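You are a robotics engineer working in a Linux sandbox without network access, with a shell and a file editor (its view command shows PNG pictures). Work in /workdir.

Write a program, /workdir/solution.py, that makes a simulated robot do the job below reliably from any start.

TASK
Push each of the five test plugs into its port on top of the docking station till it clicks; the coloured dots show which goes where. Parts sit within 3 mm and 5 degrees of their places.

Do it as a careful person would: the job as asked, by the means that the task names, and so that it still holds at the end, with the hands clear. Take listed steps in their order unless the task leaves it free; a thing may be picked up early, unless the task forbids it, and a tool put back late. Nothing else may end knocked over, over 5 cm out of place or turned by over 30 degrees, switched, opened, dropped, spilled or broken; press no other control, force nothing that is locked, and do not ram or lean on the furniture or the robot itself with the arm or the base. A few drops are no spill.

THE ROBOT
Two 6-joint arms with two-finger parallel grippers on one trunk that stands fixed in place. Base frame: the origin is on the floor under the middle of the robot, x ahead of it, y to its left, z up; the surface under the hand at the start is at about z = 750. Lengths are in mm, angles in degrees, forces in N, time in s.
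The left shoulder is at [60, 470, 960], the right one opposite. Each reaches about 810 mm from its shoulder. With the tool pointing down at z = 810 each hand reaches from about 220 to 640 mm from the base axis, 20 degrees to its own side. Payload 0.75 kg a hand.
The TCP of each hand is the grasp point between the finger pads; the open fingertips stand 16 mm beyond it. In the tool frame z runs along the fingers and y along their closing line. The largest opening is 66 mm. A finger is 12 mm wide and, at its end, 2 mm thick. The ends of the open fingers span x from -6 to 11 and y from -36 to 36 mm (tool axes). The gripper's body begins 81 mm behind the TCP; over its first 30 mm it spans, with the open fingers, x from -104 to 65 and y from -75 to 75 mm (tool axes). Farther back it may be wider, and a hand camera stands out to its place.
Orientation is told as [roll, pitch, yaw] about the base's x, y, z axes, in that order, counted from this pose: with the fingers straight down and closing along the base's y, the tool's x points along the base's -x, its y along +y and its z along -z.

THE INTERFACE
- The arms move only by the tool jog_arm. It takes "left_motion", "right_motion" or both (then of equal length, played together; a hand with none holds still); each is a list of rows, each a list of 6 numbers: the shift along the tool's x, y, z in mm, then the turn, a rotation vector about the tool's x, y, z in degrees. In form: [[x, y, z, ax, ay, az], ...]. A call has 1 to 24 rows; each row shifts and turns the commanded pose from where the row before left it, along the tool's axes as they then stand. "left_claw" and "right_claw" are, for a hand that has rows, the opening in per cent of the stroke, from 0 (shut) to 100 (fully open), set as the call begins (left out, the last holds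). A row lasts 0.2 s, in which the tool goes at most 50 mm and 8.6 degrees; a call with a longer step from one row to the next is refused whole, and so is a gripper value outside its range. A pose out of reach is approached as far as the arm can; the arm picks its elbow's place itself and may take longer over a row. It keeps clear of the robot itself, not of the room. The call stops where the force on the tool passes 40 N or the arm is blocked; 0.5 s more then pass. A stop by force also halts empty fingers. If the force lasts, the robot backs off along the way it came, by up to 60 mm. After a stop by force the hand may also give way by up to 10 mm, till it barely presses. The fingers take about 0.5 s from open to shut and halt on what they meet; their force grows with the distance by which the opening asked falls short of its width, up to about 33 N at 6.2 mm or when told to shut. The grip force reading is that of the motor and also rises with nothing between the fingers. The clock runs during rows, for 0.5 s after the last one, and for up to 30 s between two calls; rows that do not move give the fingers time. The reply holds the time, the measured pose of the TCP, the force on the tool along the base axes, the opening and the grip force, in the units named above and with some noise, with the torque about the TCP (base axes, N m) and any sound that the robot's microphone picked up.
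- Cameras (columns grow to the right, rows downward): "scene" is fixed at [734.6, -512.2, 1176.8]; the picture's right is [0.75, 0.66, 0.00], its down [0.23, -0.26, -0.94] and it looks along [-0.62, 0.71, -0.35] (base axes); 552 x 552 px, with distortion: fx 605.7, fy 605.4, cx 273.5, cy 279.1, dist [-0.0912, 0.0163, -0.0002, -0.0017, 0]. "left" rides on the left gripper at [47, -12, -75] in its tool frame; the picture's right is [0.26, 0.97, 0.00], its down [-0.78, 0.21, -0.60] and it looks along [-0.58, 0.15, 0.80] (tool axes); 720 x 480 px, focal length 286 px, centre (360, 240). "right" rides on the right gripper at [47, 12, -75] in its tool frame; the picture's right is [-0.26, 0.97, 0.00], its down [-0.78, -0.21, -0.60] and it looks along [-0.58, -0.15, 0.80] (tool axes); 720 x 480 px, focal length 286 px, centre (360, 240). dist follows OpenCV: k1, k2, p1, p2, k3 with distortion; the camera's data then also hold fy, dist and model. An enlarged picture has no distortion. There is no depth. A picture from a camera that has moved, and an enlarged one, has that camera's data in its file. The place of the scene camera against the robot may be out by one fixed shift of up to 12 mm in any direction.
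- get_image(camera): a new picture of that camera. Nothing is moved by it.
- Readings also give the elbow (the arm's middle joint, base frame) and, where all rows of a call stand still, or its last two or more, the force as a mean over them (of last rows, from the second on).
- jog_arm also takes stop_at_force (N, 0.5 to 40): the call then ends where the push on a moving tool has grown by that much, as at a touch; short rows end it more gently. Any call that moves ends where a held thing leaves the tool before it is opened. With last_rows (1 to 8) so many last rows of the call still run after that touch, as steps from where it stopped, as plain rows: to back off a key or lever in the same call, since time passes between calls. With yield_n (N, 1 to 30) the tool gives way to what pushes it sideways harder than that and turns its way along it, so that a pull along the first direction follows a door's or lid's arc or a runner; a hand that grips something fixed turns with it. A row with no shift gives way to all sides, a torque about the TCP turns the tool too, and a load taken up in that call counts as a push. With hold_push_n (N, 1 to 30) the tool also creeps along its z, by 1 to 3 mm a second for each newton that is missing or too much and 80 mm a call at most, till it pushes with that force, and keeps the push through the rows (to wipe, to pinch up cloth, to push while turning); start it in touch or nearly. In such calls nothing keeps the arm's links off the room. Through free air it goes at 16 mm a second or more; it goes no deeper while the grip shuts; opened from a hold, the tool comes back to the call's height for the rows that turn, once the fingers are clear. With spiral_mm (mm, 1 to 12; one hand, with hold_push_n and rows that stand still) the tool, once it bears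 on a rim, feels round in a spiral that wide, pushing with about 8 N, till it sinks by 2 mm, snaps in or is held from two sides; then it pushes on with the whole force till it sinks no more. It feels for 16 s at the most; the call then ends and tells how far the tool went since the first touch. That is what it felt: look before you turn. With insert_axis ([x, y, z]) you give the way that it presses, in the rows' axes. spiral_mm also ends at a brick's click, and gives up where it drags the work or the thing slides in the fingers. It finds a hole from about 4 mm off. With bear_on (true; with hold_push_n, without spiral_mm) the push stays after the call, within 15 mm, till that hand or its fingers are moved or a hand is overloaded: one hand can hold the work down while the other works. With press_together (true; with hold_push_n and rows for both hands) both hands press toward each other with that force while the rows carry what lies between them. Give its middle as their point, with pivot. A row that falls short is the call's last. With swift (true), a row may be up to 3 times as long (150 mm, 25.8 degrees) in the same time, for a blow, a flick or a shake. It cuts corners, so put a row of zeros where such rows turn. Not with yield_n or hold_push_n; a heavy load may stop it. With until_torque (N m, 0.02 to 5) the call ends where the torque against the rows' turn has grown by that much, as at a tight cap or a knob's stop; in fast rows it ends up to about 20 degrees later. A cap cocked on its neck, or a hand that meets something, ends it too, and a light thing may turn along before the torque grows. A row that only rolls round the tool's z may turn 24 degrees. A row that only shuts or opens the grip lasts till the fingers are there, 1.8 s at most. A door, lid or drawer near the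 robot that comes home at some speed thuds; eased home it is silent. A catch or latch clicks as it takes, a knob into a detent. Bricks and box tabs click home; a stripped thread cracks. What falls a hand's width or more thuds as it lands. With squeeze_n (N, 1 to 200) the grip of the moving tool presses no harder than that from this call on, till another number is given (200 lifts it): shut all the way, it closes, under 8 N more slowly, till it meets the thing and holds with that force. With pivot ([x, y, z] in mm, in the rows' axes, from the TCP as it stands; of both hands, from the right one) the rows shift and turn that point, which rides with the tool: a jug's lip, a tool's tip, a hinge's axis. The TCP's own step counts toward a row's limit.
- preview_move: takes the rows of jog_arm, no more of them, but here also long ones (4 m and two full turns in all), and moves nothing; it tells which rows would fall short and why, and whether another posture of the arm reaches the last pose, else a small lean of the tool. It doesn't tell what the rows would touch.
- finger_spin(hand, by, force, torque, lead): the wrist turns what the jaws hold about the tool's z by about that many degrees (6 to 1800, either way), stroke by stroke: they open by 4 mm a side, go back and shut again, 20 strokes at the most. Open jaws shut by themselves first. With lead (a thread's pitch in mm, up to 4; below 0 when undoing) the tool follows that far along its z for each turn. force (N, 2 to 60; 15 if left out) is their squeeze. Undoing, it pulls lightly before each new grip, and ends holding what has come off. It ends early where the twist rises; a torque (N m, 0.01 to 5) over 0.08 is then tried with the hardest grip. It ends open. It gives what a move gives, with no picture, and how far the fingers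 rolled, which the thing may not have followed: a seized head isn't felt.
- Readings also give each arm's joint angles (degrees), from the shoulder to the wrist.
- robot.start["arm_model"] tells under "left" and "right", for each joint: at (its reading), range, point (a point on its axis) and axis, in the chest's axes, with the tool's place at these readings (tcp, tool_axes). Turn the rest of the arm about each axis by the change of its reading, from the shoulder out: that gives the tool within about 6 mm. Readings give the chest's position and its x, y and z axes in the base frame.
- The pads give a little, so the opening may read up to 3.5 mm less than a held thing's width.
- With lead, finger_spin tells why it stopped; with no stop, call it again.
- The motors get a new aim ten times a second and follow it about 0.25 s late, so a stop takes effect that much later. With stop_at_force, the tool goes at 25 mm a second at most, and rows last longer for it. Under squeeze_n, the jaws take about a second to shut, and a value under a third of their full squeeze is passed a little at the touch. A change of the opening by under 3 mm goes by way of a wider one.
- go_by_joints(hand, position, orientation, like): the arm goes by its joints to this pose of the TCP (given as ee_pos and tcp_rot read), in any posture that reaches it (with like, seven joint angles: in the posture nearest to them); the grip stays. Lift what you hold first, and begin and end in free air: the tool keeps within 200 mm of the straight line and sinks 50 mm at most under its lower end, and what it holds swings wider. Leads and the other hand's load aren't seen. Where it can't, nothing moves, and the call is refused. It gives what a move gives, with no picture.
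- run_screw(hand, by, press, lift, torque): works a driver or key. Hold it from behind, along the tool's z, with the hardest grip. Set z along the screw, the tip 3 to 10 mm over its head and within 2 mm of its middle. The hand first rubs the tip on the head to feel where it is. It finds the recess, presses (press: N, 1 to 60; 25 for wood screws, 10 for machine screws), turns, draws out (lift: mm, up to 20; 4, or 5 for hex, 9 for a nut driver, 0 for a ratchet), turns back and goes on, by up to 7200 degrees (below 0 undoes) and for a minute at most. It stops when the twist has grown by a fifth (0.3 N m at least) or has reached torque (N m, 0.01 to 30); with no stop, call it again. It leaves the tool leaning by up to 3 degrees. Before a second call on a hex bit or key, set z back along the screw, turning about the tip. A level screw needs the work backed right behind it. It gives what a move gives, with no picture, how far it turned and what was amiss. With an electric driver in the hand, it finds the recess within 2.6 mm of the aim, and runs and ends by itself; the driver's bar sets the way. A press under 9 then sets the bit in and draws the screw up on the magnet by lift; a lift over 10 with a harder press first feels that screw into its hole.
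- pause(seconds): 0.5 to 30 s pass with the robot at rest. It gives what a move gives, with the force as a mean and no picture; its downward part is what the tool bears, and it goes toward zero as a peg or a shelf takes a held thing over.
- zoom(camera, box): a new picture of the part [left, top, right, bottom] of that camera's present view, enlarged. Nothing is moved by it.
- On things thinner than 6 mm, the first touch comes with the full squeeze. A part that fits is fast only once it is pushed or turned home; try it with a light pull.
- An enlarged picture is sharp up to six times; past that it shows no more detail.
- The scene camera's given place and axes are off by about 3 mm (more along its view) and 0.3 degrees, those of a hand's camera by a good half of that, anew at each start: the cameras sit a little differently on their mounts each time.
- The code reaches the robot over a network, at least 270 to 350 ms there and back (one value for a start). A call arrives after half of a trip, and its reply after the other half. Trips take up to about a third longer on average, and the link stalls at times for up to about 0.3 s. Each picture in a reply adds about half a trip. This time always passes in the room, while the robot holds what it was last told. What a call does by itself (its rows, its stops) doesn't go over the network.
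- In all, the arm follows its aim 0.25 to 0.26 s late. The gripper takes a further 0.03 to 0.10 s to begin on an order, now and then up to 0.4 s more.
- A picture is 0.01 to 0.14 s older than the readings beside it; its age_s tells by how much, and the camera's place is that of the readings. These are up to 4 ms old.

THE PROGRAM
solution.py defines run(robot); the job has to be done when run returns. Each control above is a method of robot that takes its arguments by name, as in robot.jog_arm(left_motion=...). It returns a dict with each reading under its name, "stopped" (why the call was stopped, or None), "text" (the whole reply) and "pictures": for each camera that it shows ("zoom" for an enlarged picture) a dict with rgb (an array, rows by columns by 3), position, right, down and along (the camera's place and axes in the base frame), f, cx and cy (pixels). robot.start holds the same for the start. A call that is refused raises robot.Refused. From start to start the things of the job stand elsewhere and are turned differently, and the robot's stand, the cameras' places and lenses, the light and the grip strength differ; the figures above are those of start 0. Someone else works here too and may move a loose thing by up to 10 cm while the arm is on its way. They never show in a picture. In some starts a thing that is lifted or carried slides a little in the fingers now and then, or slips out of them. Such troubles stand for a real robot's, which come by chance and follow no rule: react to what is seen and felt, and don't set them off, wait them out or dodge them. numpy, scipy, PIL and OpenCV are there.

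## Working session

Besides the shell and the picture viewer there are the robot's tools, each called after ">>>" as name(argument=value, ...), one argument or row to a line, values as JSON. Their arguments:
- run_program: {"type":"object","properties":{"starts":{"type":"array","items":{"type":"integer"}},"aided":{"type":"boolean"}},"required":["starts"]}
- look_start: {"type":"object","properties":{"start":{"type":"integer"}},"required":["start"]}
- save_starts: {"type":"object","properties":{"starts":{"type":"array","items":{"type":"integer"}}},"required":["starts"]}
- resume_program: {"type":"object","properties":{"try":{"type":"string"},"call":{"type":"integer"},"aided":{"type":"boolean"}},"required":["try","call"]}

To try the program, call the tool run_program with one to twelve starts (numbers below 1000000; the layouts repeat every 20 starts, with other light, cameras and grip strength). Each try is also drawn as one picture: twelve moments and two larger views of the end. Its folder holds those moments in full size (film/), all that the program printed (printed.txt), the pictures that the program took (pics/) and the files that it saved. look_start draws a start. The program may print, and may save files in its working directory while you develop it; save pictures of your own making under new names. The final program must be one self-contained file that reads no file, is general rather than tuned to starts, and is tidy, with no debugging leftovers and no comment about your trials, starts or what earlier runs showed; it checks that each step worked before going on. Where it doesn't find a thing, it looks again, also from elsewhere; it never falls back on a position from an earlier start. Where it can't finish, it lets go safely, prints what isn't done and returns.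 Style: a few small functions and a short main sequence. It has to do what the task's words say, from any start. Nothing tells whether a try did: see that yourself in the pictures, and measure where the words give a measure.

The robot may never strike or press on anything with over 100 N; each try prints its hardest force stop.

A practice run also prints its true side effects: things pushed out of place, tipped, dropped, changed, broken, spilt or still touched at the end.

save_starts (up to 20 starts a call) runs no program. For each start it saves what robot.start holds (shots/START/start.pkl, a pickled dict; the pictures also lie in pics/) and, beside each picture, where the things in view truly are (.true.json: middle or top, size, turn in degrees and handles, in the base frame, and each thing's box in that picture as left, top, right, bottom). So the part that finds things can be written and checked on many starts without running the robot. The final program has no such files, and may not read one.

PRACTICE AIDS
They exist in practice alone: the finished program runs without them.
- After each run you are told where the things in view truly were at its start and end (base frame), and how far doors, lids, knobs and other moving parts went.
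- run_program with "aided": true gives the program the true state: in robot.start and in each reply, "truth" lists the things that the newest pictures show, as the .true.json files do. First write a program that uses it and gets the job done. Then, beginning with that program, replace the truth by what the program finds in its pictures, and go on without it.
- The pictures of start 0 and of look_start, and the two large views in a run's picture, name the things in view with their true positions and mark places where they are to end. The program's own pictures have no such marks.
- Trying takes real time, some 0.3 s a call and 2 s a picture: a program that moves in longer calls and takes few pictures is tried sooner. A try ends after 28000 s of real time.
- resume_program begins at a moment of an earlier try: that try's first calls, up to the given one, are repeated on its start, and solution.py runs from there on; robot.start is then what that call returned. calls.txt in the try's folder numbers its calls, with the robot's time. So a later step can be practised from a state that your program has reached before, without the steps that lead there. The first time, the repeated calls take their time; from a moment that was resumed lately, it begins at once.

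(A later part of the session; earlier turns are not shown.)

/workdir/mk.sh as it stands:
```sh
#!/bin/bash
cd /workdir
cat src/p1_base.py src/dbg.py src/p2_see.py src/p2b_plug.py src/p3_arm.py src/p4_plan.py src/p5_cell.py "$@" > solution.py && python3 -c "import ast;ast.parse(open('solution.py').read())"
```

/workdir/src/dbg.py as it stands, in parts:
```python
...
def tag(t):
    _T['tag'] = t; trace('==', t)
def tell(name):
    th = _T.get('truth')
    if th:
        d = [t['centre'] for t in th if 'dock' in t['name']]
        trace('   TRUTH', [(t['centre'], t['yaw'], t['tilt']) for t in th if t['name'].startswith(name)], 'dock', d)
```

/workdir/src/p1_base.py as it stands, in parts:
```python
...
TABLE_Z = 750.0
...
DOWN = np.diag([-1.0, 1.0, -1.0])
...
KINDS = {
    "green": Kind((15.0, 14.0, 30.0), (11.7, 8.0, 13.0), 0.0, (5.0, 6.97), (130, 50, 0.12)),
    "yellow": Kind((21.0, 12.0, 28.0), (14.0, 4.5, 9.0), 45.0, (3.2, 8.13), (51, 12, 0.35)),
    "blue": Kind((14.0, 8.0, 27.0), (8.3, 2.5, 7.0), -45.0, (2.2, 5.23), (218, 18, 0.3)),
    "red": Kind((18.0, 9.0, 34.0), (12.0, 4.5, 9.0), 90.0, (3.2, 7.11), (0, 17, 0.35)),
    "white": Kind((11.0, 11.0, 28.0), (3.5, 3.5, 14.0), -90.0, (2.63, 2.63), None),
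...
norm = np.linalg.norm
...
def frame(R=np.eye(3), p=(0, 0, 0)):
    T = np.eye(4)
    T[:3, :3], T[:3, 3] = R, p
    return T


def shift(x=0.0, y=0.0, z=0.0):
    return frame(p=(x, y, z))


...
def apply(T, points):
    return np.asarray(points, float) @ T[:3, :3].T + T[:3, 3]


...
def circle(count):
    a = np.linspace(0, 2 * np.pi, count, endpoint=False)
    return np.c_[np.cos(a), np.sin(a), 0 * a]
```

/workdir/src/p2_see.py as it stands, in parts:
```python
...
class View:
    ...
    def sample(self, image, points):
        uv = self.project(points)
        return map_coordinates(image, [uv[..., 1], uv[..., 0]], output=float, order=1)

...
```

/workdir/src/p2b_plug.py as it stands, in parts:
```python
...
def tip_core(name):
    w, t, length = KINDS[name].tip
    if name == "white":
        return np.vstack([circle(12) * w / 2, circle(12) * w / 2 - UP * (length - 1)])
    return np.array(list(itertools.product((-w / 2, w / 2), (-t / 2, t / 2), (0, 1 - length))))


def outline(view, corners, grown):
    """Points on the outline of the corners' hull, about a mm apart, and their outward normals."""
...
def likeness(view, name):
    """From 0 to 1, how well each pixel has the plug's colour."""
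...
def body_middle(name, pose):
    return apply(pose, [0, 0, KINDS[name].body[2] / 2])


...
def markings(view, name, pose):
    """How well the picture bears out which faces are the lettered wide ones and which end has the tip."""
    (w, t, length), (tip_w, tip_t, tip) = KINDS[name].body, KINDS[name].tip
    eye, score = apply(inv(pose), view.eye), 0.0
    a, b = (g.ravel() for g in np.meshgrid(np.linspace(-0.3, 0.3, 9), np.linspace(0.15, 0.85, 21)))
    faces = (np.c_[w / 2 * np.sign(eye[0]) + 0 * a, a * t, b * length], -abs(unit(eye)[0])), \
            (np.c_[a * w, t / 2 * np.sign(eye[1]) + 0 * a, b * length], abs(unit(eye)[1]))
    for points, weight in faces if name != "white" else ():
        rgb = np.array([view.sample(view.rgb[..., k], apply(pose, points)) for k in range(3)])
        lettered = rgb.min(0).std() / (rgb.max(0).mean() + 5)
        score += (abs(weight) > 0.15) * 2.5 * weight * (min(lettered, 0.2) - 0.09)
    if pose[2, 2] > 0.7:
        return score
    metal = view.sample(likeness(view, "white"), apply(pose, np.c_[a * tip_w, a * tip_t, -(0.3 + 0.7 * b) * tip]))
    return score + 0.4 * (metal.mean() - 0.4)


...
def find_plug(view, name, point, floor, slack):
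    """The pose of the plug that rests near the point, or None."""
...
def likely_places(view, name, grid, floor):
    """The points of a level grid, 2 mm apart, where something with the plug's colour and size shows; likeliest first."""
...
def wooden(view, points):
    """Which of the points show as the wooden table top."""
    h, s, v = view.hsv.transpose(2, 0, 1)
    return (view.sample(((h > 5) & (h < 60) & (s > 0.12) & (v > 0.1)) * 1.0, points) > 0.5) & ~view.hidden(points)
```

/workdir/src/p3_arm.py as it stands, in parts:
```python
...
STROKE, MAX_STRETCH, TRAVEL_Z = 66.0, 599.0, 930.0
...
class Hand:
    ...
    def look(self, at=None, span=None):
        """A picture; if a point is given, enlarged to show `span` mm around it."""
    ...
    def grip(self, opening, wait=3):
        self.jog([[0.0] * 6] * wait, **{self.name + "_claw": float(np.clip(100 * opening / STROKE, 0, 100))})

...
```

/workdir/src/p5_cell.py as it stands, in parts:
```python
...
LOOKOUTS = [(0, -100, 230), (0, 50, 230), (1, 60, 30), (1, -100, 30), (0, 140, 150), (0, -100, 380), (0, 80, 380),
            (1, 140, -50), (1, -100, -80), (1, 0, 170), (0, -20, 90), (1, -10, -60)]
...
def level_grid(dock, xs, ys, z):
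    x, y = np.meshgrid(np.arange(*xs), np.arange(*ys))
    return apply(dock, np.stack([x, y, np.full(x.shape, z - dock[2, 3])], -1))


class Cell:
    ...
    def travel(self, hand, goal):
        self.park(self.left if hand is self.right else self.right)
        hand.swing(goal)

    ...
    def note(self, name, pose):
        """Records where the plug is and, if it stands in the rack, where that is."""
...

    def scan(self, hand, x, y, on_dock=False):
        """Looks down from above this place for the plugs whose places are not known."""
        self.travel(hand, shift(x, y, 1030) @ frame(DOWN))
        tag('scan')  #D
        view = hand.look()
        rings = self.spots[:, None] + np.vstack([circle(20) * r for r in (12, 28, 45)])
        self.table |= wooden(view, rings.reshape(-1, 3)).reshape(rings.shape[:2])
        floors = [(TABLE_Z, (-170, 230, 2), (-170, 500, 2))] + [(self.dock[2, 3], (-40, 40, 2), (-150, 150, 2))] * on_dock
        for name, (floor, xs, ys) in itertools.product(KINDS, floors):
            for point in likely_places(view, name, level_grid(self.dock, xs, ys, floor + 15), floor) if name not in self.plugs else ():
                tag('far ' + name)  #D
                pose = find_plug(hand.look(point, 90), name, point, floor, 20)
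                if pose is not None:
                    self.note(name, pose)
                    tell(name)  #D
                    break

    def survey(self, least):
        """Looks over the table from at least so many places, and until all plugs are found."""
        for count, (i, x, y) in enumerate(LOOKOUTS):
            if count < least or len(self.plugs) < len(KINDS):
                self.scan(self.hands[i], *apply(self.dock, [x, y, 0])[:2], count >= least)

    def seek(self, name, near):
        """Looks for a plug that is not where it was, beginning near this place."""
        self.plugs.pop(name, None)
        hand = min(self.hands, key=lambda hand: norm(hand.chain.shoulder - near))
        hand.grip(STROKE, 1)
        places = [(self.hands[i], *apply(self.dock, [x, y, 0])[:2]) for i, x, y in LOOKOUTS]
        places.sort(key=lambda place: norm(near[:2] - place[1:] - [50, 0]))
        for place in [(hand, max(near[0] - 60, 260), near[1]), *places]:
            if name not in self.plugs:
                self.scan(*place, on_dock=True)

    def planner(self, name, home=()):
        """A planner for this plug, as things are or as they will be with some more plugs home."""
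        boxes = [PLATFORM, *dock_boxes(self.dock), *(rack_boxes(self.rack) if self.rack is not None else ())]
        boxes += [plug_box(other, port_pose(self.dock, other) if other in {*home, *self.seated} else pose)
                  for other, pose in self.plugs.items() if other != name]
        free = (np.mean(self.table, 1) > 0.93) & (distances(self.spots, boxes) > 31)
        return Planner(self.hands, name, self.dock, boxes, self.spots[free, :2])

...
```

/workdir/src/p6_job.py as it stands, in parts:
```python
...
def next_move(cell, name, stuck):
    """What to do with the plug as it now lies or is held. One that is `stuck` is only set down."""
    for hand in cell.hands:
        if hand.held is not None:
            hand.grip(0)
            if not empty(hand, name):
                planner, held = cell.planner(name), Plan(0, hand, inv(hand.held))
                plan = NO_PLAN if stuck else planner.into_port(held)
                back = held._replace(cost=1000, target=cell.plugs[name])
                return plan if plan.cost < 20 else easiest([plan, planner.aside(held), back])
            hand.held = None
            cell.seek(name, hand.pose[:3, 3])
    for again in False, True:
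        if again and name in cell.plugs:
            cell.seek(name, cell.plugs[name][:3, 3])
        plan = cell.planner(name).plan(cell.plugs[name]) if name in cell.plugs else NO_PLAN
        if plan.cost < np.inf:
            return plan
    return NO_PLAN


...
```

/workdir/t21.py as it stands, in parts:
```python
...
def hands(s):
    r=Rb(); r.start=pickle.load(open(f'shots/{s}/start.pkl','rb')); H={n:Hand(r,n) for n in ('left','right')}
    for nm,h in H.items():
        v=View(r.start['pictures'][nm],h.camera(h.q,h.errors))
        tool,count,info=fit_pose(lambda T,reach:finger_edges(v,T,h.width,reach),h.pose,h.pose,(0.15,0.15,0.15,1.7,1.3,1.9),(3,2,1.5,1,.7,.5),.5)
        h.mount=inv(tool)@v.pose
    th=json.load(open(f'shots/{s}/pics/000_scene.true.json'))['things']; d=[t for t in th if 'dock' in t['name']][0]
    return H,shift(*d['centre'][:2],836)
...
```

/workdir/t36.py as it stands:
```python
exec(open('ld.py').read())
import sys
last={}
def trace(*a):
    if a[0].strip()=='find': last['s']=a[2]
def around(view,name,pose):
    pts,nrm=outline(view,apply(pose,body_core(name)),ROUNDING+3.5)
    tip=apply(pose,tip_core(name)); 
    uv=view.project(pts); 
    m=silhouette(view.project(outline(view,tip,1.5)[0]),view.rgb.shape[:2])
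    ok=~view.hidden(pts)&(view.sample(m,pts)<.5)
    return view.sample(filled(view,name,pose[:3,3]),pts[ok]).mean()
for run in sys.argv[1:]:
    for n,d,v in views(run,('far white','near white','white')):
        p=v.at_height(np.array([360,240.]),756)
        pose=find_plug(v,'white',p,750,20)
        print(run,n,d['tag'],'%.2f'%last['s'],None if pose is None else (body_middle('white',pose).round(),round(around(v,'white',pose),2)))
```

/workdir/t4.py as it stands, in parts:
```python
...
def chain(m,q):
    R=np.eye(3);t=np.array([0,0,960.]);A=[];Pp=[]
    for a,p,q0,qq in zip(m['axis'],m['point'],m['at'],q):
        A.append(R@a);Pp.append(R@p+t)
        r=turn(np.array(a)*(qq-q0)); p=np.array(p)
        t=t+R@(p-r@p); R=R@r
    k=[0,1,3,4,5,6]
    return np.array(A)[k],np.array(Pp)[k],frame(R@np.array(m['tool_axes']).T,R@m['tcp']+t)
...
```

```bash
cd /workdir && python3 - <<'EOF'
s=open('src/p2b_plug.py').read()
s=s.replace('''    metal = view.sample(likeness(view, "white"), apply(pose, np.c_[a * tip_w, a * tip_t, -(0.3 + 0.7 * b) * tip]))
    return score + 0.4 * (metal.mean() - 0.4)
''','''    around = outline(view, apply(pose, tip_core(name)), 2.5)[0]
    metal, beside = (view.sample(likeness(view, "white"), points).mean() for points in (
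        apply(pose, np.c_[a * tip_w, a * tip_t, -(0.3 + 0.7 * b) * tip]), around[np.argsort(around @ pose[:3, 2])[:len(around) // 2]]))
    return score + 0.4 * (metal - 0.4) - 0.35 * beside
''')
open('src/p2b_plug.py','w').write(s)
s=open('src/p5_cell.py').read()
a=s.index('    def scan('); b=s.index('    def survey')
s=s[:a]+'''    def scan(self, hand, x, y, on_dock, doubted=np.zeros(3)):
        """Looks down from above this place for the plugs whose places are not known; at the doubted point last."""
        self.travel(hand, shift(x, y, 1030) @ frame(DOWN))
        tag('scan')  #D
        view = hand.look()
        rings = self.spots[:, None] + np.vstack([circle(20) * r for r in (12, 28, 45)])
        self.table |= wooden(view, rings.reshape(-1, 3)).reshape(rings.shape[:2])
        floors = [(TABLE_Z, (-170, 230, 2), (-170, 500, 2))] + [(self.dock[2, 3], (-40, 40, 2), (-150, 150, 2))] * on_dock
        for name, (floor, xs, ys) in itertools.product(KINDS, floors):
            points = likely_places(view, name, level_grid(self.dock, xs, ys, floor + 15), floor) if name not in self.plugs else []
            for point in sorted(points, key=lambda point: norm(point - doubted) < 20):
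                tag('far ' + name)  #D
                pose = find_plug(hand.look(point, 90), name, point, floor, 20)
                if pose is not None:
                    self.note(name, pose)
                    tell(name)  #D
                    break

'''+s[b:]
a=s.index('    def seek('); b=s.index('    def planner')
s=s[:a]+'''    def seek(self, name, doubted):
        """Looks for a plug, beginning near the point where it was thought to be. Only if it shows
        nowhere else is it taken to be there after all."""
        hand, pose = min(self.hands, key=lambda hand: norm(hand.chain.shoulder - doubted)), None
        places = [(self.hands[i], *apply(self.dock, [x, y, 0])[:2]) for i, x, y in LOOKOUTS]
        places.sort(key=lambda place: norm(doubted[:2] - place[1:] - [50, 0]))
        self.plugs.pop(name, None)
        for hand, x, y in [(hand, max(doubted[0] - 60, 260), doubted[1]), *places]:
            self.scan(hand, x, y, True, doubted)
            pose = self.plugs.pop(name, pose)
            if pose is not None and norm(body_middle(name, pose) - doubted) > 14:
                break
        if pose is not None:
            self.note(name, pose)

'''+s[b:]
s=s.replace('''        self.travel(hand, shift(x, y, 1030) @ frame(DOWN))
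        tag('scan')''','''        self.travel(hand, shift(x, y, 1030) @ frame(DOWN))
        if hand.width < STROKE - 3:
            hand.grip(STROKE)
        tag('scan')''')
open('src/p5_cell.py','w').write(s)
s=open('src/p6_job.py').read()
s=s.replace("cell.seek(name, cell.plugs[name][:3, 3])","cell.seek(name, body_middle(name, cell.plugs[name]))")
open('src/p6_job.py','w').write(s)
EOF
python3 t36.py 007_start{0,3,7,12,15,18} 013_start0 013_start12 2>&1 | cut -c1-80;  ./mk.sh src/p6_job.py
```

```text
007_start0 12 far white 1.03 (array([330., 202., 755.]), np.float64(0.0))
007_start0 22 near white 0.97 (array([332., 199., 758.]), np.float64(0.0))
007_start3 23 near white 0.98 (array([262., -24., 755.]), np.float64(0.0))
007_start7 23 near white 1.03 (array([278., -34., 757.]), np.float64(0.0))
007_start12 23 near white 0.31 None
007_start15 14 far white 1.03 (array([473.,   4., 757.]), np.float64(0.0))
007_start15 16 far white 0.91 (array([474.,   6., 756.]), np.float64(0.06))
007_start15 18 far white 0.86 (array([476.,   9., 758.]), np.float64(0.0))
007_start18 14 far white 1.02 (array([414.,  21., 754.]), np.float64(0.05))
013_start0 14 far white 1.05 (array([330., 205., 754.]), np.float64(0.0))
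013_start0 46 near white 1.08 (array([330., 204., 759.]), np.float64(0.0))
013_start0 50 near white 0.99 (array([282., 121., 761.]), np.float64(0.0))
013_start12 14 far white 0.42 None
013_start12 55 far white 0.45 None
013_start12 62 far white 0.43 None
013_start12 69 far white 0.43 None
```

>>> run_program(
  starts=[12,3,11,15,16,18],
  aided=true,
)

```text
start 12: the program ran to its end; ended at 3182 s after 1374 calls; force stops 3, the hardest at 50 N; side effects: none; picture: runs/014_start12/film.png
truly, at the start (base frame, mm): red usb test plug middle [479.0, 27.0, 784.0], turned 6.0 degrees; yellow video test plug middle [330.0, 55.0, 760.0], turned 3.0 degrees; green network test plug middle [476.0, 108.0, 771.0], turned 30.0 degrees; blue charging test plug middle [399.0, 19.0, 783.0], turned 6.0 degrees; white audio test plug middle [284.0, -129.0, 755.0], turned 116.0 degrees; docking station middle [410.0, -195.0, 797.0], turned -90.0 degrees; test plug rack middle [439.0, 23.0, 761.0], turned 6.0 degrees; kitchen scale tare button middle [634.0, -290.0, 769.0], slid to -0.0 (shut 0.0, open 2.0); kitchen scale middle [720.0, -235.0, 759.0], turned -90.0 degrees; microfibre cloth middle [663.0, 38.0, 753.0]
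truly, at the end (base frame, mm): red usb test plug middle [410.0, -109.0, 850.0], turned 90.0 degrees; yellow video test plug middle [410.0, -152.0, 846.0], turned 89.0 degrees; green network test plug middle [410.0, -196.0, 845.0], turned 90.0 degrees; blue charging test plug middle [410.0, -240.0, 847.0], turned 90.0 degrees; white audio test plug middle [552.0, -276.0, 771.0], turned 27.0 degrees; docking station middle [410.0, -196.0, 797.0], turned -90.0 degrees; kitchen scale tare button middle [634.0, -290.0, 769.0], slid to -0.0 (shut 0.0, open 2.0); laptop bottom cover middle [660.0, 343.0, 752.0], turned -95.0 degrees
truly, parts that move: kitchen scale tare button slides from 0 (shut) to 2 (open) mm: -0 at the start, -0 to -0 on the way, -0 at the end; tools drawer slides from 0 (shut) to 380 (open) mm: 0 at the start, 0 to 0 on the way, 0 at the end; cables drawer slides from 0 (shut) to 380 (open) mm: 0 at the start, 0 to 0 on the way, 0 at the end; fume fan switch slides from 0 (shut) to 12 (open) mm: 0 at the start, 0 to 0 on the way, 0 at the end; fume fan rotor turns from 0 (shut) to 360 (open) degrees: -0 at the start, -0 to -0 on the way, -0 at the end
The white plug: it has slid in the fingers.
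The white plug: stopped in row 7 (right hand): the force on the tool passed its limit at 40 N (the readings are from after the stop); the commanded pose is now the measured one.
The white plug: it has slid in the fingers.
The white plug: stopped in row 5 (right hand): the force on the tool passed its limit at 50 N (the readings are from after the stop); the commanded pose is now the measured one.
The white plug: stopped in row 7 (right hand): the force on the tool passed its limit at 44 N (the readings are from after the stop); the commanded pose is now the measured one.
The white plug: it was not where it had been.
The white plug: it was not where it had been.
The white plug: it was not where it had been.
The white plug: it was not where it had been.
The white plug: it was not where it had been.
The white plug: it was not where it had been.
The white plug: it was not where it had been.
The white plug: it was not where it had been.
The white plug: it was not where it had been.
Not plugged in: white

start 3: the program ran to its end; ended at 3288 s after 1342 calls; force stops 0; side effects: none; picture: runs/014_start3/film.png
truly, at the start (base frame, mm): red usb test plug middle [440.0, 28.0, 784.0], turned -6.0 degrees; yellow video test plug middle [369.0, 74.0, 758.0], turned 175.0 degrees; green network test plug middle [412.0, 136.0, 771.0], turned -101.0 degrees; blue charging test plug middle [360.0, 37.0, 783.0], turned -6.0 degrees; white audio test plug middle [261.0, -16.0, 755.0], turned 43.0 degrees; test plug rack middle [400.0, 32.0, 761.0], turned -6.0 degrees; docking station middle [360.0, -145.0, 797.0], turned -90.0 degrees; microfibre cloth middle [613.0, 88.0, 753.0]; laptop bottom cover middle [610.0, 393.0, 752.0], turned -95.0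 degrees; steel screw dish middle [750.0, 150.0, 765.0], turned -90.0 degrees
truly, at the end (base frame, mm): red usb test plug middle [360.0, -56.0, 849.0], turned -90.0 degrees; yellow video test plug middle [339.0, 161.0, 756.0], turned 160.0 degrees; green network test plug middle [360.0, -145.0, 845.0], turned -89.0 degrees; blue charging test plug middle [360.0, -189.0, 847.0], turned 90.0 degrees; white audio test plug middle [360.0, -233.0, 843.0], turned 82.0 degrees; docking station middle [360.0, -145.0, 797.0], turned -90.0 degrees; kitchen scale tare button middle [584.0, -240.0, 769.0], slid to -0.0 (shut 0.0, open 2.0); laptop bottom cover middle [610.0, 393.0, 752.0], turned -95.0 degrees
truly, parts that move: kitchen scale tare button slides from 0 (shut) to 2 (open) mm: -0 at the start, -0 to -0 on the way, -0 at the end; fume fan switch slides from 0 (shut) to 12 (open) mm: 0 at the start, 0 to 0 on the way, 0 at the end; fume fan rotor turns from 0 (shut) to 360 (open) degrees: -0 at the start, -0 to -0 on the way, -0 at the end
The white plug: it has slid in the fingers.
The yellow plug: it lies otherwise than it seemed.
The yellow plug: it lies otherwise than it seemed.
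The yellow plug: it lies otherwise than it seemed.
The yellow plug: it was not where it had been.
The yellow plug: it was not where it had been.
The yellow plug: it was not where it had been.
The yellow plug: it was not where it had been.
The yellow plug: it was not where it had been.
The yellow plug: it was not where it had been.
The yellow plug: it was not where it had been.
The yellow plug: it was not where it had been.
The yellow plug: it was not where it had been.
The yellow plug: it was not where it had been.
The yellow plug: it was not where it had been.
The yellow plug: it was not where it had been.
The yellow plug: it was not where it had been.
The yellow plug: it lies otherwise than it seemed.
The yellow plug: it lies otherwise than it seemed.
The yellow plug: it was not where it had been.
The yellow plug: it was not where it had been.
The yellow plug: it was not where it had been.
The yellow plug: it was not where it had been.
The yellow plug: it was not where it had been.
The yellow plug: it was not where it had been.
The yellow plug: it was not where it had been.
The yellow plug: it was not where it had been.
Not plugged in: yellow

start 11: the program ran to its end; ended at 1122 s after 457 calls; force stops 8, the hardest at 42 N; side effects: none; picture: runs/014_start11/film.png
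truly, at the start (base frame, mm): red usb test plug middle [534.0, 83.0, 784.0], turned -5.0 degrees; yellow video test plug middle [346.0, 92.0, 768.0], turned -82.0 degrees; green network test plug middle [439.0, 180.0, 771.0], turned -134.0 degrees; blue charging test plug middle [455.0, 90.0, 783.0], turned -5.0 degrees; white audio test plug middle [533.0, 200.0, 755.0], turned -89.0 degrees; docking station middle [460.0, -95.0, 797.0], turned -90.0 degrees; test plug rack middle [494.0, 86.0, 761.0], turned -5.0 degrees
truly, at the end (base frame, mm): red usb test plug middle [460.0, -20.0, 850.0], turned -90.0 degrees; yellow video test plug middle [460.0, -63.0, 846.0], turned -90.0 degrees; green network test plug middle [460.0, -107.0, 845.0], turned 90.0 degrees; blue charging test plug middle [460.0, -150.0, 847.0], turned 92.0 degrees; white audio test plug middle [459.0, -195.0, 843.0], turned -147.0 degrees; docking station middle [460.0, -108.0, 797.0], turned -90.0 degrees; test plug rack middle [494.0, 88.0, 761.0], turned -5.0 degrees
truly, parts that move: kitchen scale tare button slides from 0 (shut) to 2 (open) mm: -0 at the start, -0 to -0 on the way, -0 at the end; tools drawer slides from 0 (shut) to 380 (open) mm: 0 at the start, 0 to 0 on the way, 0 at the end; cables drawer slides from 0 (shut) to 380 (open) mm: 0 at the start, 0 to 0 on the way, 0 at the end; fume fan switch slides from 0 (shut) to 12 (open) mm: 0 at the start, 0 to 0 on the way, 0 at the end; fume fan rotor turns from 0 (shut) to 360 (open) degrees: -0 at the start, -0 to -0 on the way, -0 at the end
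The white plug: stopped in row 9 (right hand): the force on the tool passed its limit at 40 N (the readings are from after the stop); the commanded pose is now the measured one.
The white plug: stopped in row 8 (right hand): the force on the tool passed its limit at 40 N (the readings are from after the stop); the commanded pose is now the measured one.
The white plug: stopped in row 7 (right hand): the force on the tool passed its limit at 40 N (the readings are from after the stop); the commanded pose is now the measured one.
The white plug: stopped in row 7 (right hand): the force on the tool passed its limit at 40 N (the readings are from after the stop); the commanded pose is now the measured one.
The white plug: stopped in row 5 (right hand): the force on the tool passed its limit at 42 N (the readings are from after the stop); the commanded pose is now the measured one.
The white plug: stopped in row 8 (right hand): the force on the tool passed its limit at 40 N (the readings are from after the stop); the commanded pose is now the measured one.
The white plug: stopped in row 5 (right hand): the force on the tool passed its limit at 41 N (the readings are from after the stop); the commanded pose is now the measured one.
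The white plug: stopped in row 7 (right hand): the force on the tool passed its limit at 41 N (the readings are from after the stop); the commanded pose is now the measured one.
The white plug: it lies otherwise than it seemed.
The white plug: stopped in row 9 (right hand): the held thing left the tool; the commanded pose is now the measured one.
All five plugs clicked home.

start 15: the program ran to its end; ended at 1946 s after 866 calls; force stops 0; side effects: none; picture: runs/014_start15/film.png
truly, at the start (base frame, mm): red usb test plug middle [407.0, 5.0, 784.0], turned 0.0 degrees; yellow video test plug middle [361.0, -33.0, 768.0], turned 40.0 degrees; green network test plug middle [283.0, -49.0, 771.0], turned -68.0 degrees; blue charging test plug middle [327.0, 5.0, 783.0], turned 0.0 degrees; white audio test plug middle [477.0, 5.0, 755.0], turned 172.0 degrees; docking station middle [360.0, -195.0, 797.0], turned -90.0 degrees; test plug rack middle [367.0, 5.0, 761.0], turned 0.0 degrees; kitchen scale tare button middle [584.0, -290.0, 769.0], slid to -0.0 (shut 0.0, open 2.0); kitchen scale middle [670.0, -235.0, 759.0], turned -90.0 degrees
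truly, at the end (base frame, mm): red usb test plug middle [360.0, -109.0, 850.0], turned 91.0 degrees; yellow video test plug middle [360.0, -155.0, 846.0], turned 90.0 degrees; green network test plug middle [360.0, -199.0, 845.0], turned -90.0 degrees; blue charging test plug middle [360.0, -241.0, 848.0], turned 89.0 degrees; white audio test plug middle [360.0, -287.0, 843.0], turned 157.0 degrees; docking station middle [360.0, -199.0, 797.0], turned -90.0 degrees; kitchen scale tare button middle [584.0, -290.0, 769.0], slid to -0.0 (shut 0.0, open 2.0); laptop bottom cover middle [610.0, 343.0, 752.0], turned -95.0 degrees; kitchen scale middle [670.0, -235.0, 759.0], turned -90.0 degrees
truly, parts that move: kitchen scale tare button slides from 0 (shut) to 2 (open) mm: -0 at the start, -0 to -0 on the way, -0 at the end; fume fan switch slides from 0 (shut) to 12 (open) mm: 0 at the start, 0 to 0 on the way, 0 at the end; fume fan rotor turns from 0 (shut) to 360 (open) degrees: -0 at the start, -0 to -0 on the way, -0 at the end
The white plug: it was not where it had been.
The white plug: it was not where it had been.
The white plug: stopped in row 3 (right hand): the held thing left the tool; the commanded pose is now the measured one.
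The white plug: it was not where it had been.
The white plug: it was not where it had been.
The white plug: it was not where it had been.
The white plug: it was not where it had been.
The white plug: it was not where it had been.
All five plugs clicked home.

start 16: the program ran to its end; ended at 1188 s after 554 calls; force stops 0; side effects: none; picture: runs/014_start16/film.png
truly, at the start (base frame, mm): red usb test plug middle [490.0, 112.0, 784.0], turned 2.0 degrees; yellow video test plug middle [557.0, 41.0, 768.0], turned -72.0 degrees; green network test plug middle [564.0, 210.0, 771.0], turned 161.0 degrees; blue charging test plug middle [410.0, 109.0, 783.0], turned 2.0 degrees; white audio test plug middle [565.0, -43.0, 755.0], turned 97.0 degrees; docking station middle [460.0, -95.0, 797.0], turned -90.0 degrees; test plug rack middle [450.0, 110.0, 761.0], turned 2.0 degrees; kitchen scale tare button middle [684.0, -190.0, 769.0], slid to -0.0 (shut 0.0, open 2.0)
truly, at the end (base frame, mm): red usb test plug middle [460.0, -8.0, 849.0], turned -91.0 degrees; yellow video test plug middle [460.0, -52.0, 846.0], turned -89.0 degrees; green network test plug middle [460.0, -97.0, 845.0], turned 91.0 degrees; blue charging test plug middle [460.0, -140.0, 848.0], turned 89.0 degrees; white audio test plug middle [565.0, -43.0, 755.0], turned 97.0 degrees; docking station middle [460.0, -97.0, 797.0], turned -90.0 degrees; test plug rack middle [449.0, 110.0, 761.0], turned 2.0 degrees
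truly, parts that move: kitchen scale tare button slides from 0 (shut) to 2 (open) mm: -0 at the start, -0 to -0 on the way, -0 at the end; cables drawer slides from 0 (shut) to 380 (open) mm: 0 at the start, 0 to 0 on the way, 0 at the end; fume fan rotor turns from 0 (shut) to 360 (open) degrees: -0 at the start, -0 to -0 on the way, -0 at the end; fume fan switch slides from 0 (shut) to 12 (open) mm: 0 at the start, 0 to 0 on the way, 0 at the end
The blue plug: it was not where it had been.
The blue plug: it lies otherwise than it seemed.
The blue plug: it lies otherwise than it seemed.
Not plugged in: white

start 18: the program ran to its end; ended at 499 s after 231 calls; force stops 0; side effects: none; picture: runs/014_start18/film.png
truly, at the start (base frame, mm): red usb test plug middle [411.0, 125.0, 784.0], turned 5.0 degrees; yellow video test plug middle [449.0, 202.0, 768.0], turned -172.0 degrees; green network test plug middle [435.0, 7.0, 771.0], turned 32.0 degrees; blue charging test plug middle [331.0, 119.0, 783.0], turned 5.0 degrees; white audio test plug middle [415.0, 27.0, 756.0], turned 95.0 degrees; docking station middle [360.0, -95.0, 797.0], turned -90.0 degrees; test plug rack middle [371.0, 122.0, 761.0], turned 5.0 degrees; kitchen scale tare button middle [584.0, -190.0, 769.0], slid to -0.0 (shut 0.0, open 2.0); kitchen scale middle [670.0, -135.0, 759.0], turned -90.0 degrees; microfibre cloth middle [613.0, 138.0, 753.0]
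truly, at the end (base frame, mm): red usb test plug middle [360.0, -10.0, 849.0], turned 90.0 degrees; yellow video test plug middle [360.0, -54.0, 846.0], turned 90.0 degrees; green network test plug middle [360.0, -98.0, 845.0], turned 90.0 degrees; blue charging test plug middle [360.0, -142.0, 847.0], turned -91.0 degrees; white audio test plug middle [360.0, -186.0, 843.0], turned 33.0 degrees; docking station middle [360.0, -98.0, 797.0], turned -90.0 degrees; laptop bottom cover middle [610.0, 443.0, 752.0], turned -95.0 degrees; test plug rack middle [370.0, 122.0, 761.0], turned 5.0 degrees; kitchen scale tare button middle [584.0, -190.0, 769.0], slid to -0.0 (shut 0.0, open 2.0)
truly, parts that move: kitchen scale tare button slides from 0 (shut) to 2 (open) mm: -0 at the start, -0 to -0 on the way, -0 at the end; fume fan switch slides from 0 (shut) to 12 (open) mm: 0 at the start, 0 to 0 on the way, 0 at the end; fume fan rotor turns from 0 (shut) to 360 (open) degrees: -0 at the start, -0 to -0 on the way, -0 at the end
All five plugs clicked home.
```

```bash
cd /workdir; ls; ls runs; wc -l src/*.py; cat mk.sh; cat sm.py
```

```text
arm0.py
dbg.txt
dbgp.py
dev.py
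e1.py
e2.py
e3.py
e4.py
e5.py
fits10.pkl
fits20.pkl
kin.py
ld.py
lib0.py
lv.py
mk.sh
mont.py
o1.txt
o2.txt
pics
runs
shots
show_truth.py
sight21.pkl
sm.py
solution.py
src
src_old1
start0
t1.py
t10.py
t11.py
t12.py
t13.py
t14.py
t15.py
t16.py
t17.py
t18.py
t19.py
t2.py
t20.py
t21.py
t22.py
t23.py
t24.py
t25.py
t26.py
t27.py
t3.py
t30.py
t31.py
t32.py
t33.py
t34.py
t35.py
t36.py
t4.py
t5.py
t6.py
t7.py
t8.py
v
vis.py
002_start0
003_start0
003_start9
004_start0
004_start9
005_start9
006_start5
007_start0
007_start12
007_start15
007_start18
007_start3
007_start7
008_start0
009_start0
009_start3
010_start9
011_start0
012_start0
013_start0
013_start12
014_start11
014_start12
014_start15
014_start16
014_start18
014_start3
   24 src/dbg.py
   40 src/e_fric.py
   14 src/e_line.py
   32 src/e_press.py
  100 src/p1_base.py
  230 src/p2_see.py
  223 src/p2b_plug.py
  283 src/p3_arm.py
  187 src/p4_plan.py
  144 src/p5_cell.py
  240 src/p6_job.py
 1517 total
#!/bin/bash
cd /workdir
cat src/p1_base.py src/dbg.py src/p2_see.py src/p2b_plug.py src/p3_arm.py src/p4_plan.py src/p5_cell.py "$@" > solution.py && python3 -c "import ast;ast.parse(open('solution.py').read())"
"""compact summary of runs: sm.py run... ; -v for more"""
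import sys,re,numpy as np
v='-v' in sys.argv
def nums(s): return [float(x) for x in re.findall(r'-?\d+\.?\d*(?:e-?\d+)?',s)]
for run in [a for a in sys.argv[1:] if a!='-v']:
    print('#####',run, open(f'runs/{run}/printed.txt').read().strip().replace('\n',' | ')[-400:])
    L=open(f'runs/{run}/dbg.txt').read().splitlines(); tag=''; out=[]; view=0; cal=''; nm=0
    for l in L:
        t=l[:6].strip(); b=l[7:].strip()
        if b.startswith('=='): tag=b[3:]
        elif b.startswith('[view'): view=int(b.split()[1])
        elif b.startswith('calibrated'): cal=b[b.index('cost'):]
        elif b.startswith('fingers'): out.append('fing%s'%b.split()[2])
        elif b.startswith('dock') and 'None' in b: out.append('NODOCK v%d'%view)
        elif b.startswith('PLAN'):
            w=b.split(); out.append((cal+' ' if cal else '')+'\n%s %s %s c%.0f lean%.0f z%.0f str%.0f:'%(t,w[1].upper(),w[2][0],float(w[3]),float(w[7]),nums(b[b.index('['):])[2],float(w[-1]))); cal=''
        elif b.startswith('find'):
            w=b.split(); sc=float(w[2])
            if tag.startswith('near') or sc<0.8 or v: out.append('%s(v%d %.2f)'%(tag if tag.startswith('far') else 'near',view,sc))
        elif b.startswith('change'):
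            n=nums(b); out.append('d%.0f°%.0fmm'%(np.linalg.norm(n[:3]),np.linalg.norm(n[3:])))
        elif b.startswith('refit'):
            w=b.split(); n=nums(b[b.index('['):])
            out.append('%s%s%.2f'%(tag[:3],'_'+w[1][0] if tag=='inspect' else '',float(w[2]))+('(z%.0f)'%n[5] if tag=='inspect' else '(v%d %.0f°%.0fmm)'%(view,np.linalg.norm(n[:3]),np.linalg.norm(n[3:])) if float(w[2])<.55 or np.linalg.norm(n[:3])>5 or np.linalg.norm(n[3:])>3.5 else ''))
        elif b.startswith('port'):
            n=nums(b[b.rindex('['):]); out.append('port%s(%.0f)'%(b.split()[1],np.linalg.norm(n[3:5])))
        elif b.startswith('grasp off'): out.append('off'+str([round(x) for x in nums(b)[:3]]).replace(' ',''))
        elif b.startswith('TRUTH') and tag.startswith(('last','pressed')):
            n=nums(b)
            if len(n)>=8:
                py=dict(red=90,yellow=45,green=0,blue=-45,white=-90)[tag.split()[1]]
                out.append('%s<%d,%d,%d t%d>'%(tag[0].upper(),n[0]-n[-3],n[1]-n[-2]-py,n[2],n[4]))
        elif b.startswith('FELT'): w=b.split(); out.append('FELT %s%s %s'%(w[2][0],w[3][0],[round(x) for x in nums(b[b.index('['):])[:3]]))
        elif b.startswith('PUSHED'): w=b.split(); out.append('PUSH%s %s %s'%(w[2],w[3][0],[round(x) for x in nums(b[b.index('['):])[:3]]))
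        elif b.startswith(('FAILED','NOT HOME')): out.append('**'+b[:110]+'**')
        elif b.startswith('follow'):
            n=nums(b[b.index('['):])
            if np.linalg.norm(n[:3])>7: out.append('!err%s'%[round(x) for x in n[:3]])
        elif b.startswith('jog'):
            if 'out of reach' in b: out.append('!reach')
            m=re.search(r'heard: ([^|]*)',b)
            if m and 'snap' not in m.group(1): out.append('~'+m.group(1).strip()+'@'+t)
    print(' '.join(out))
```

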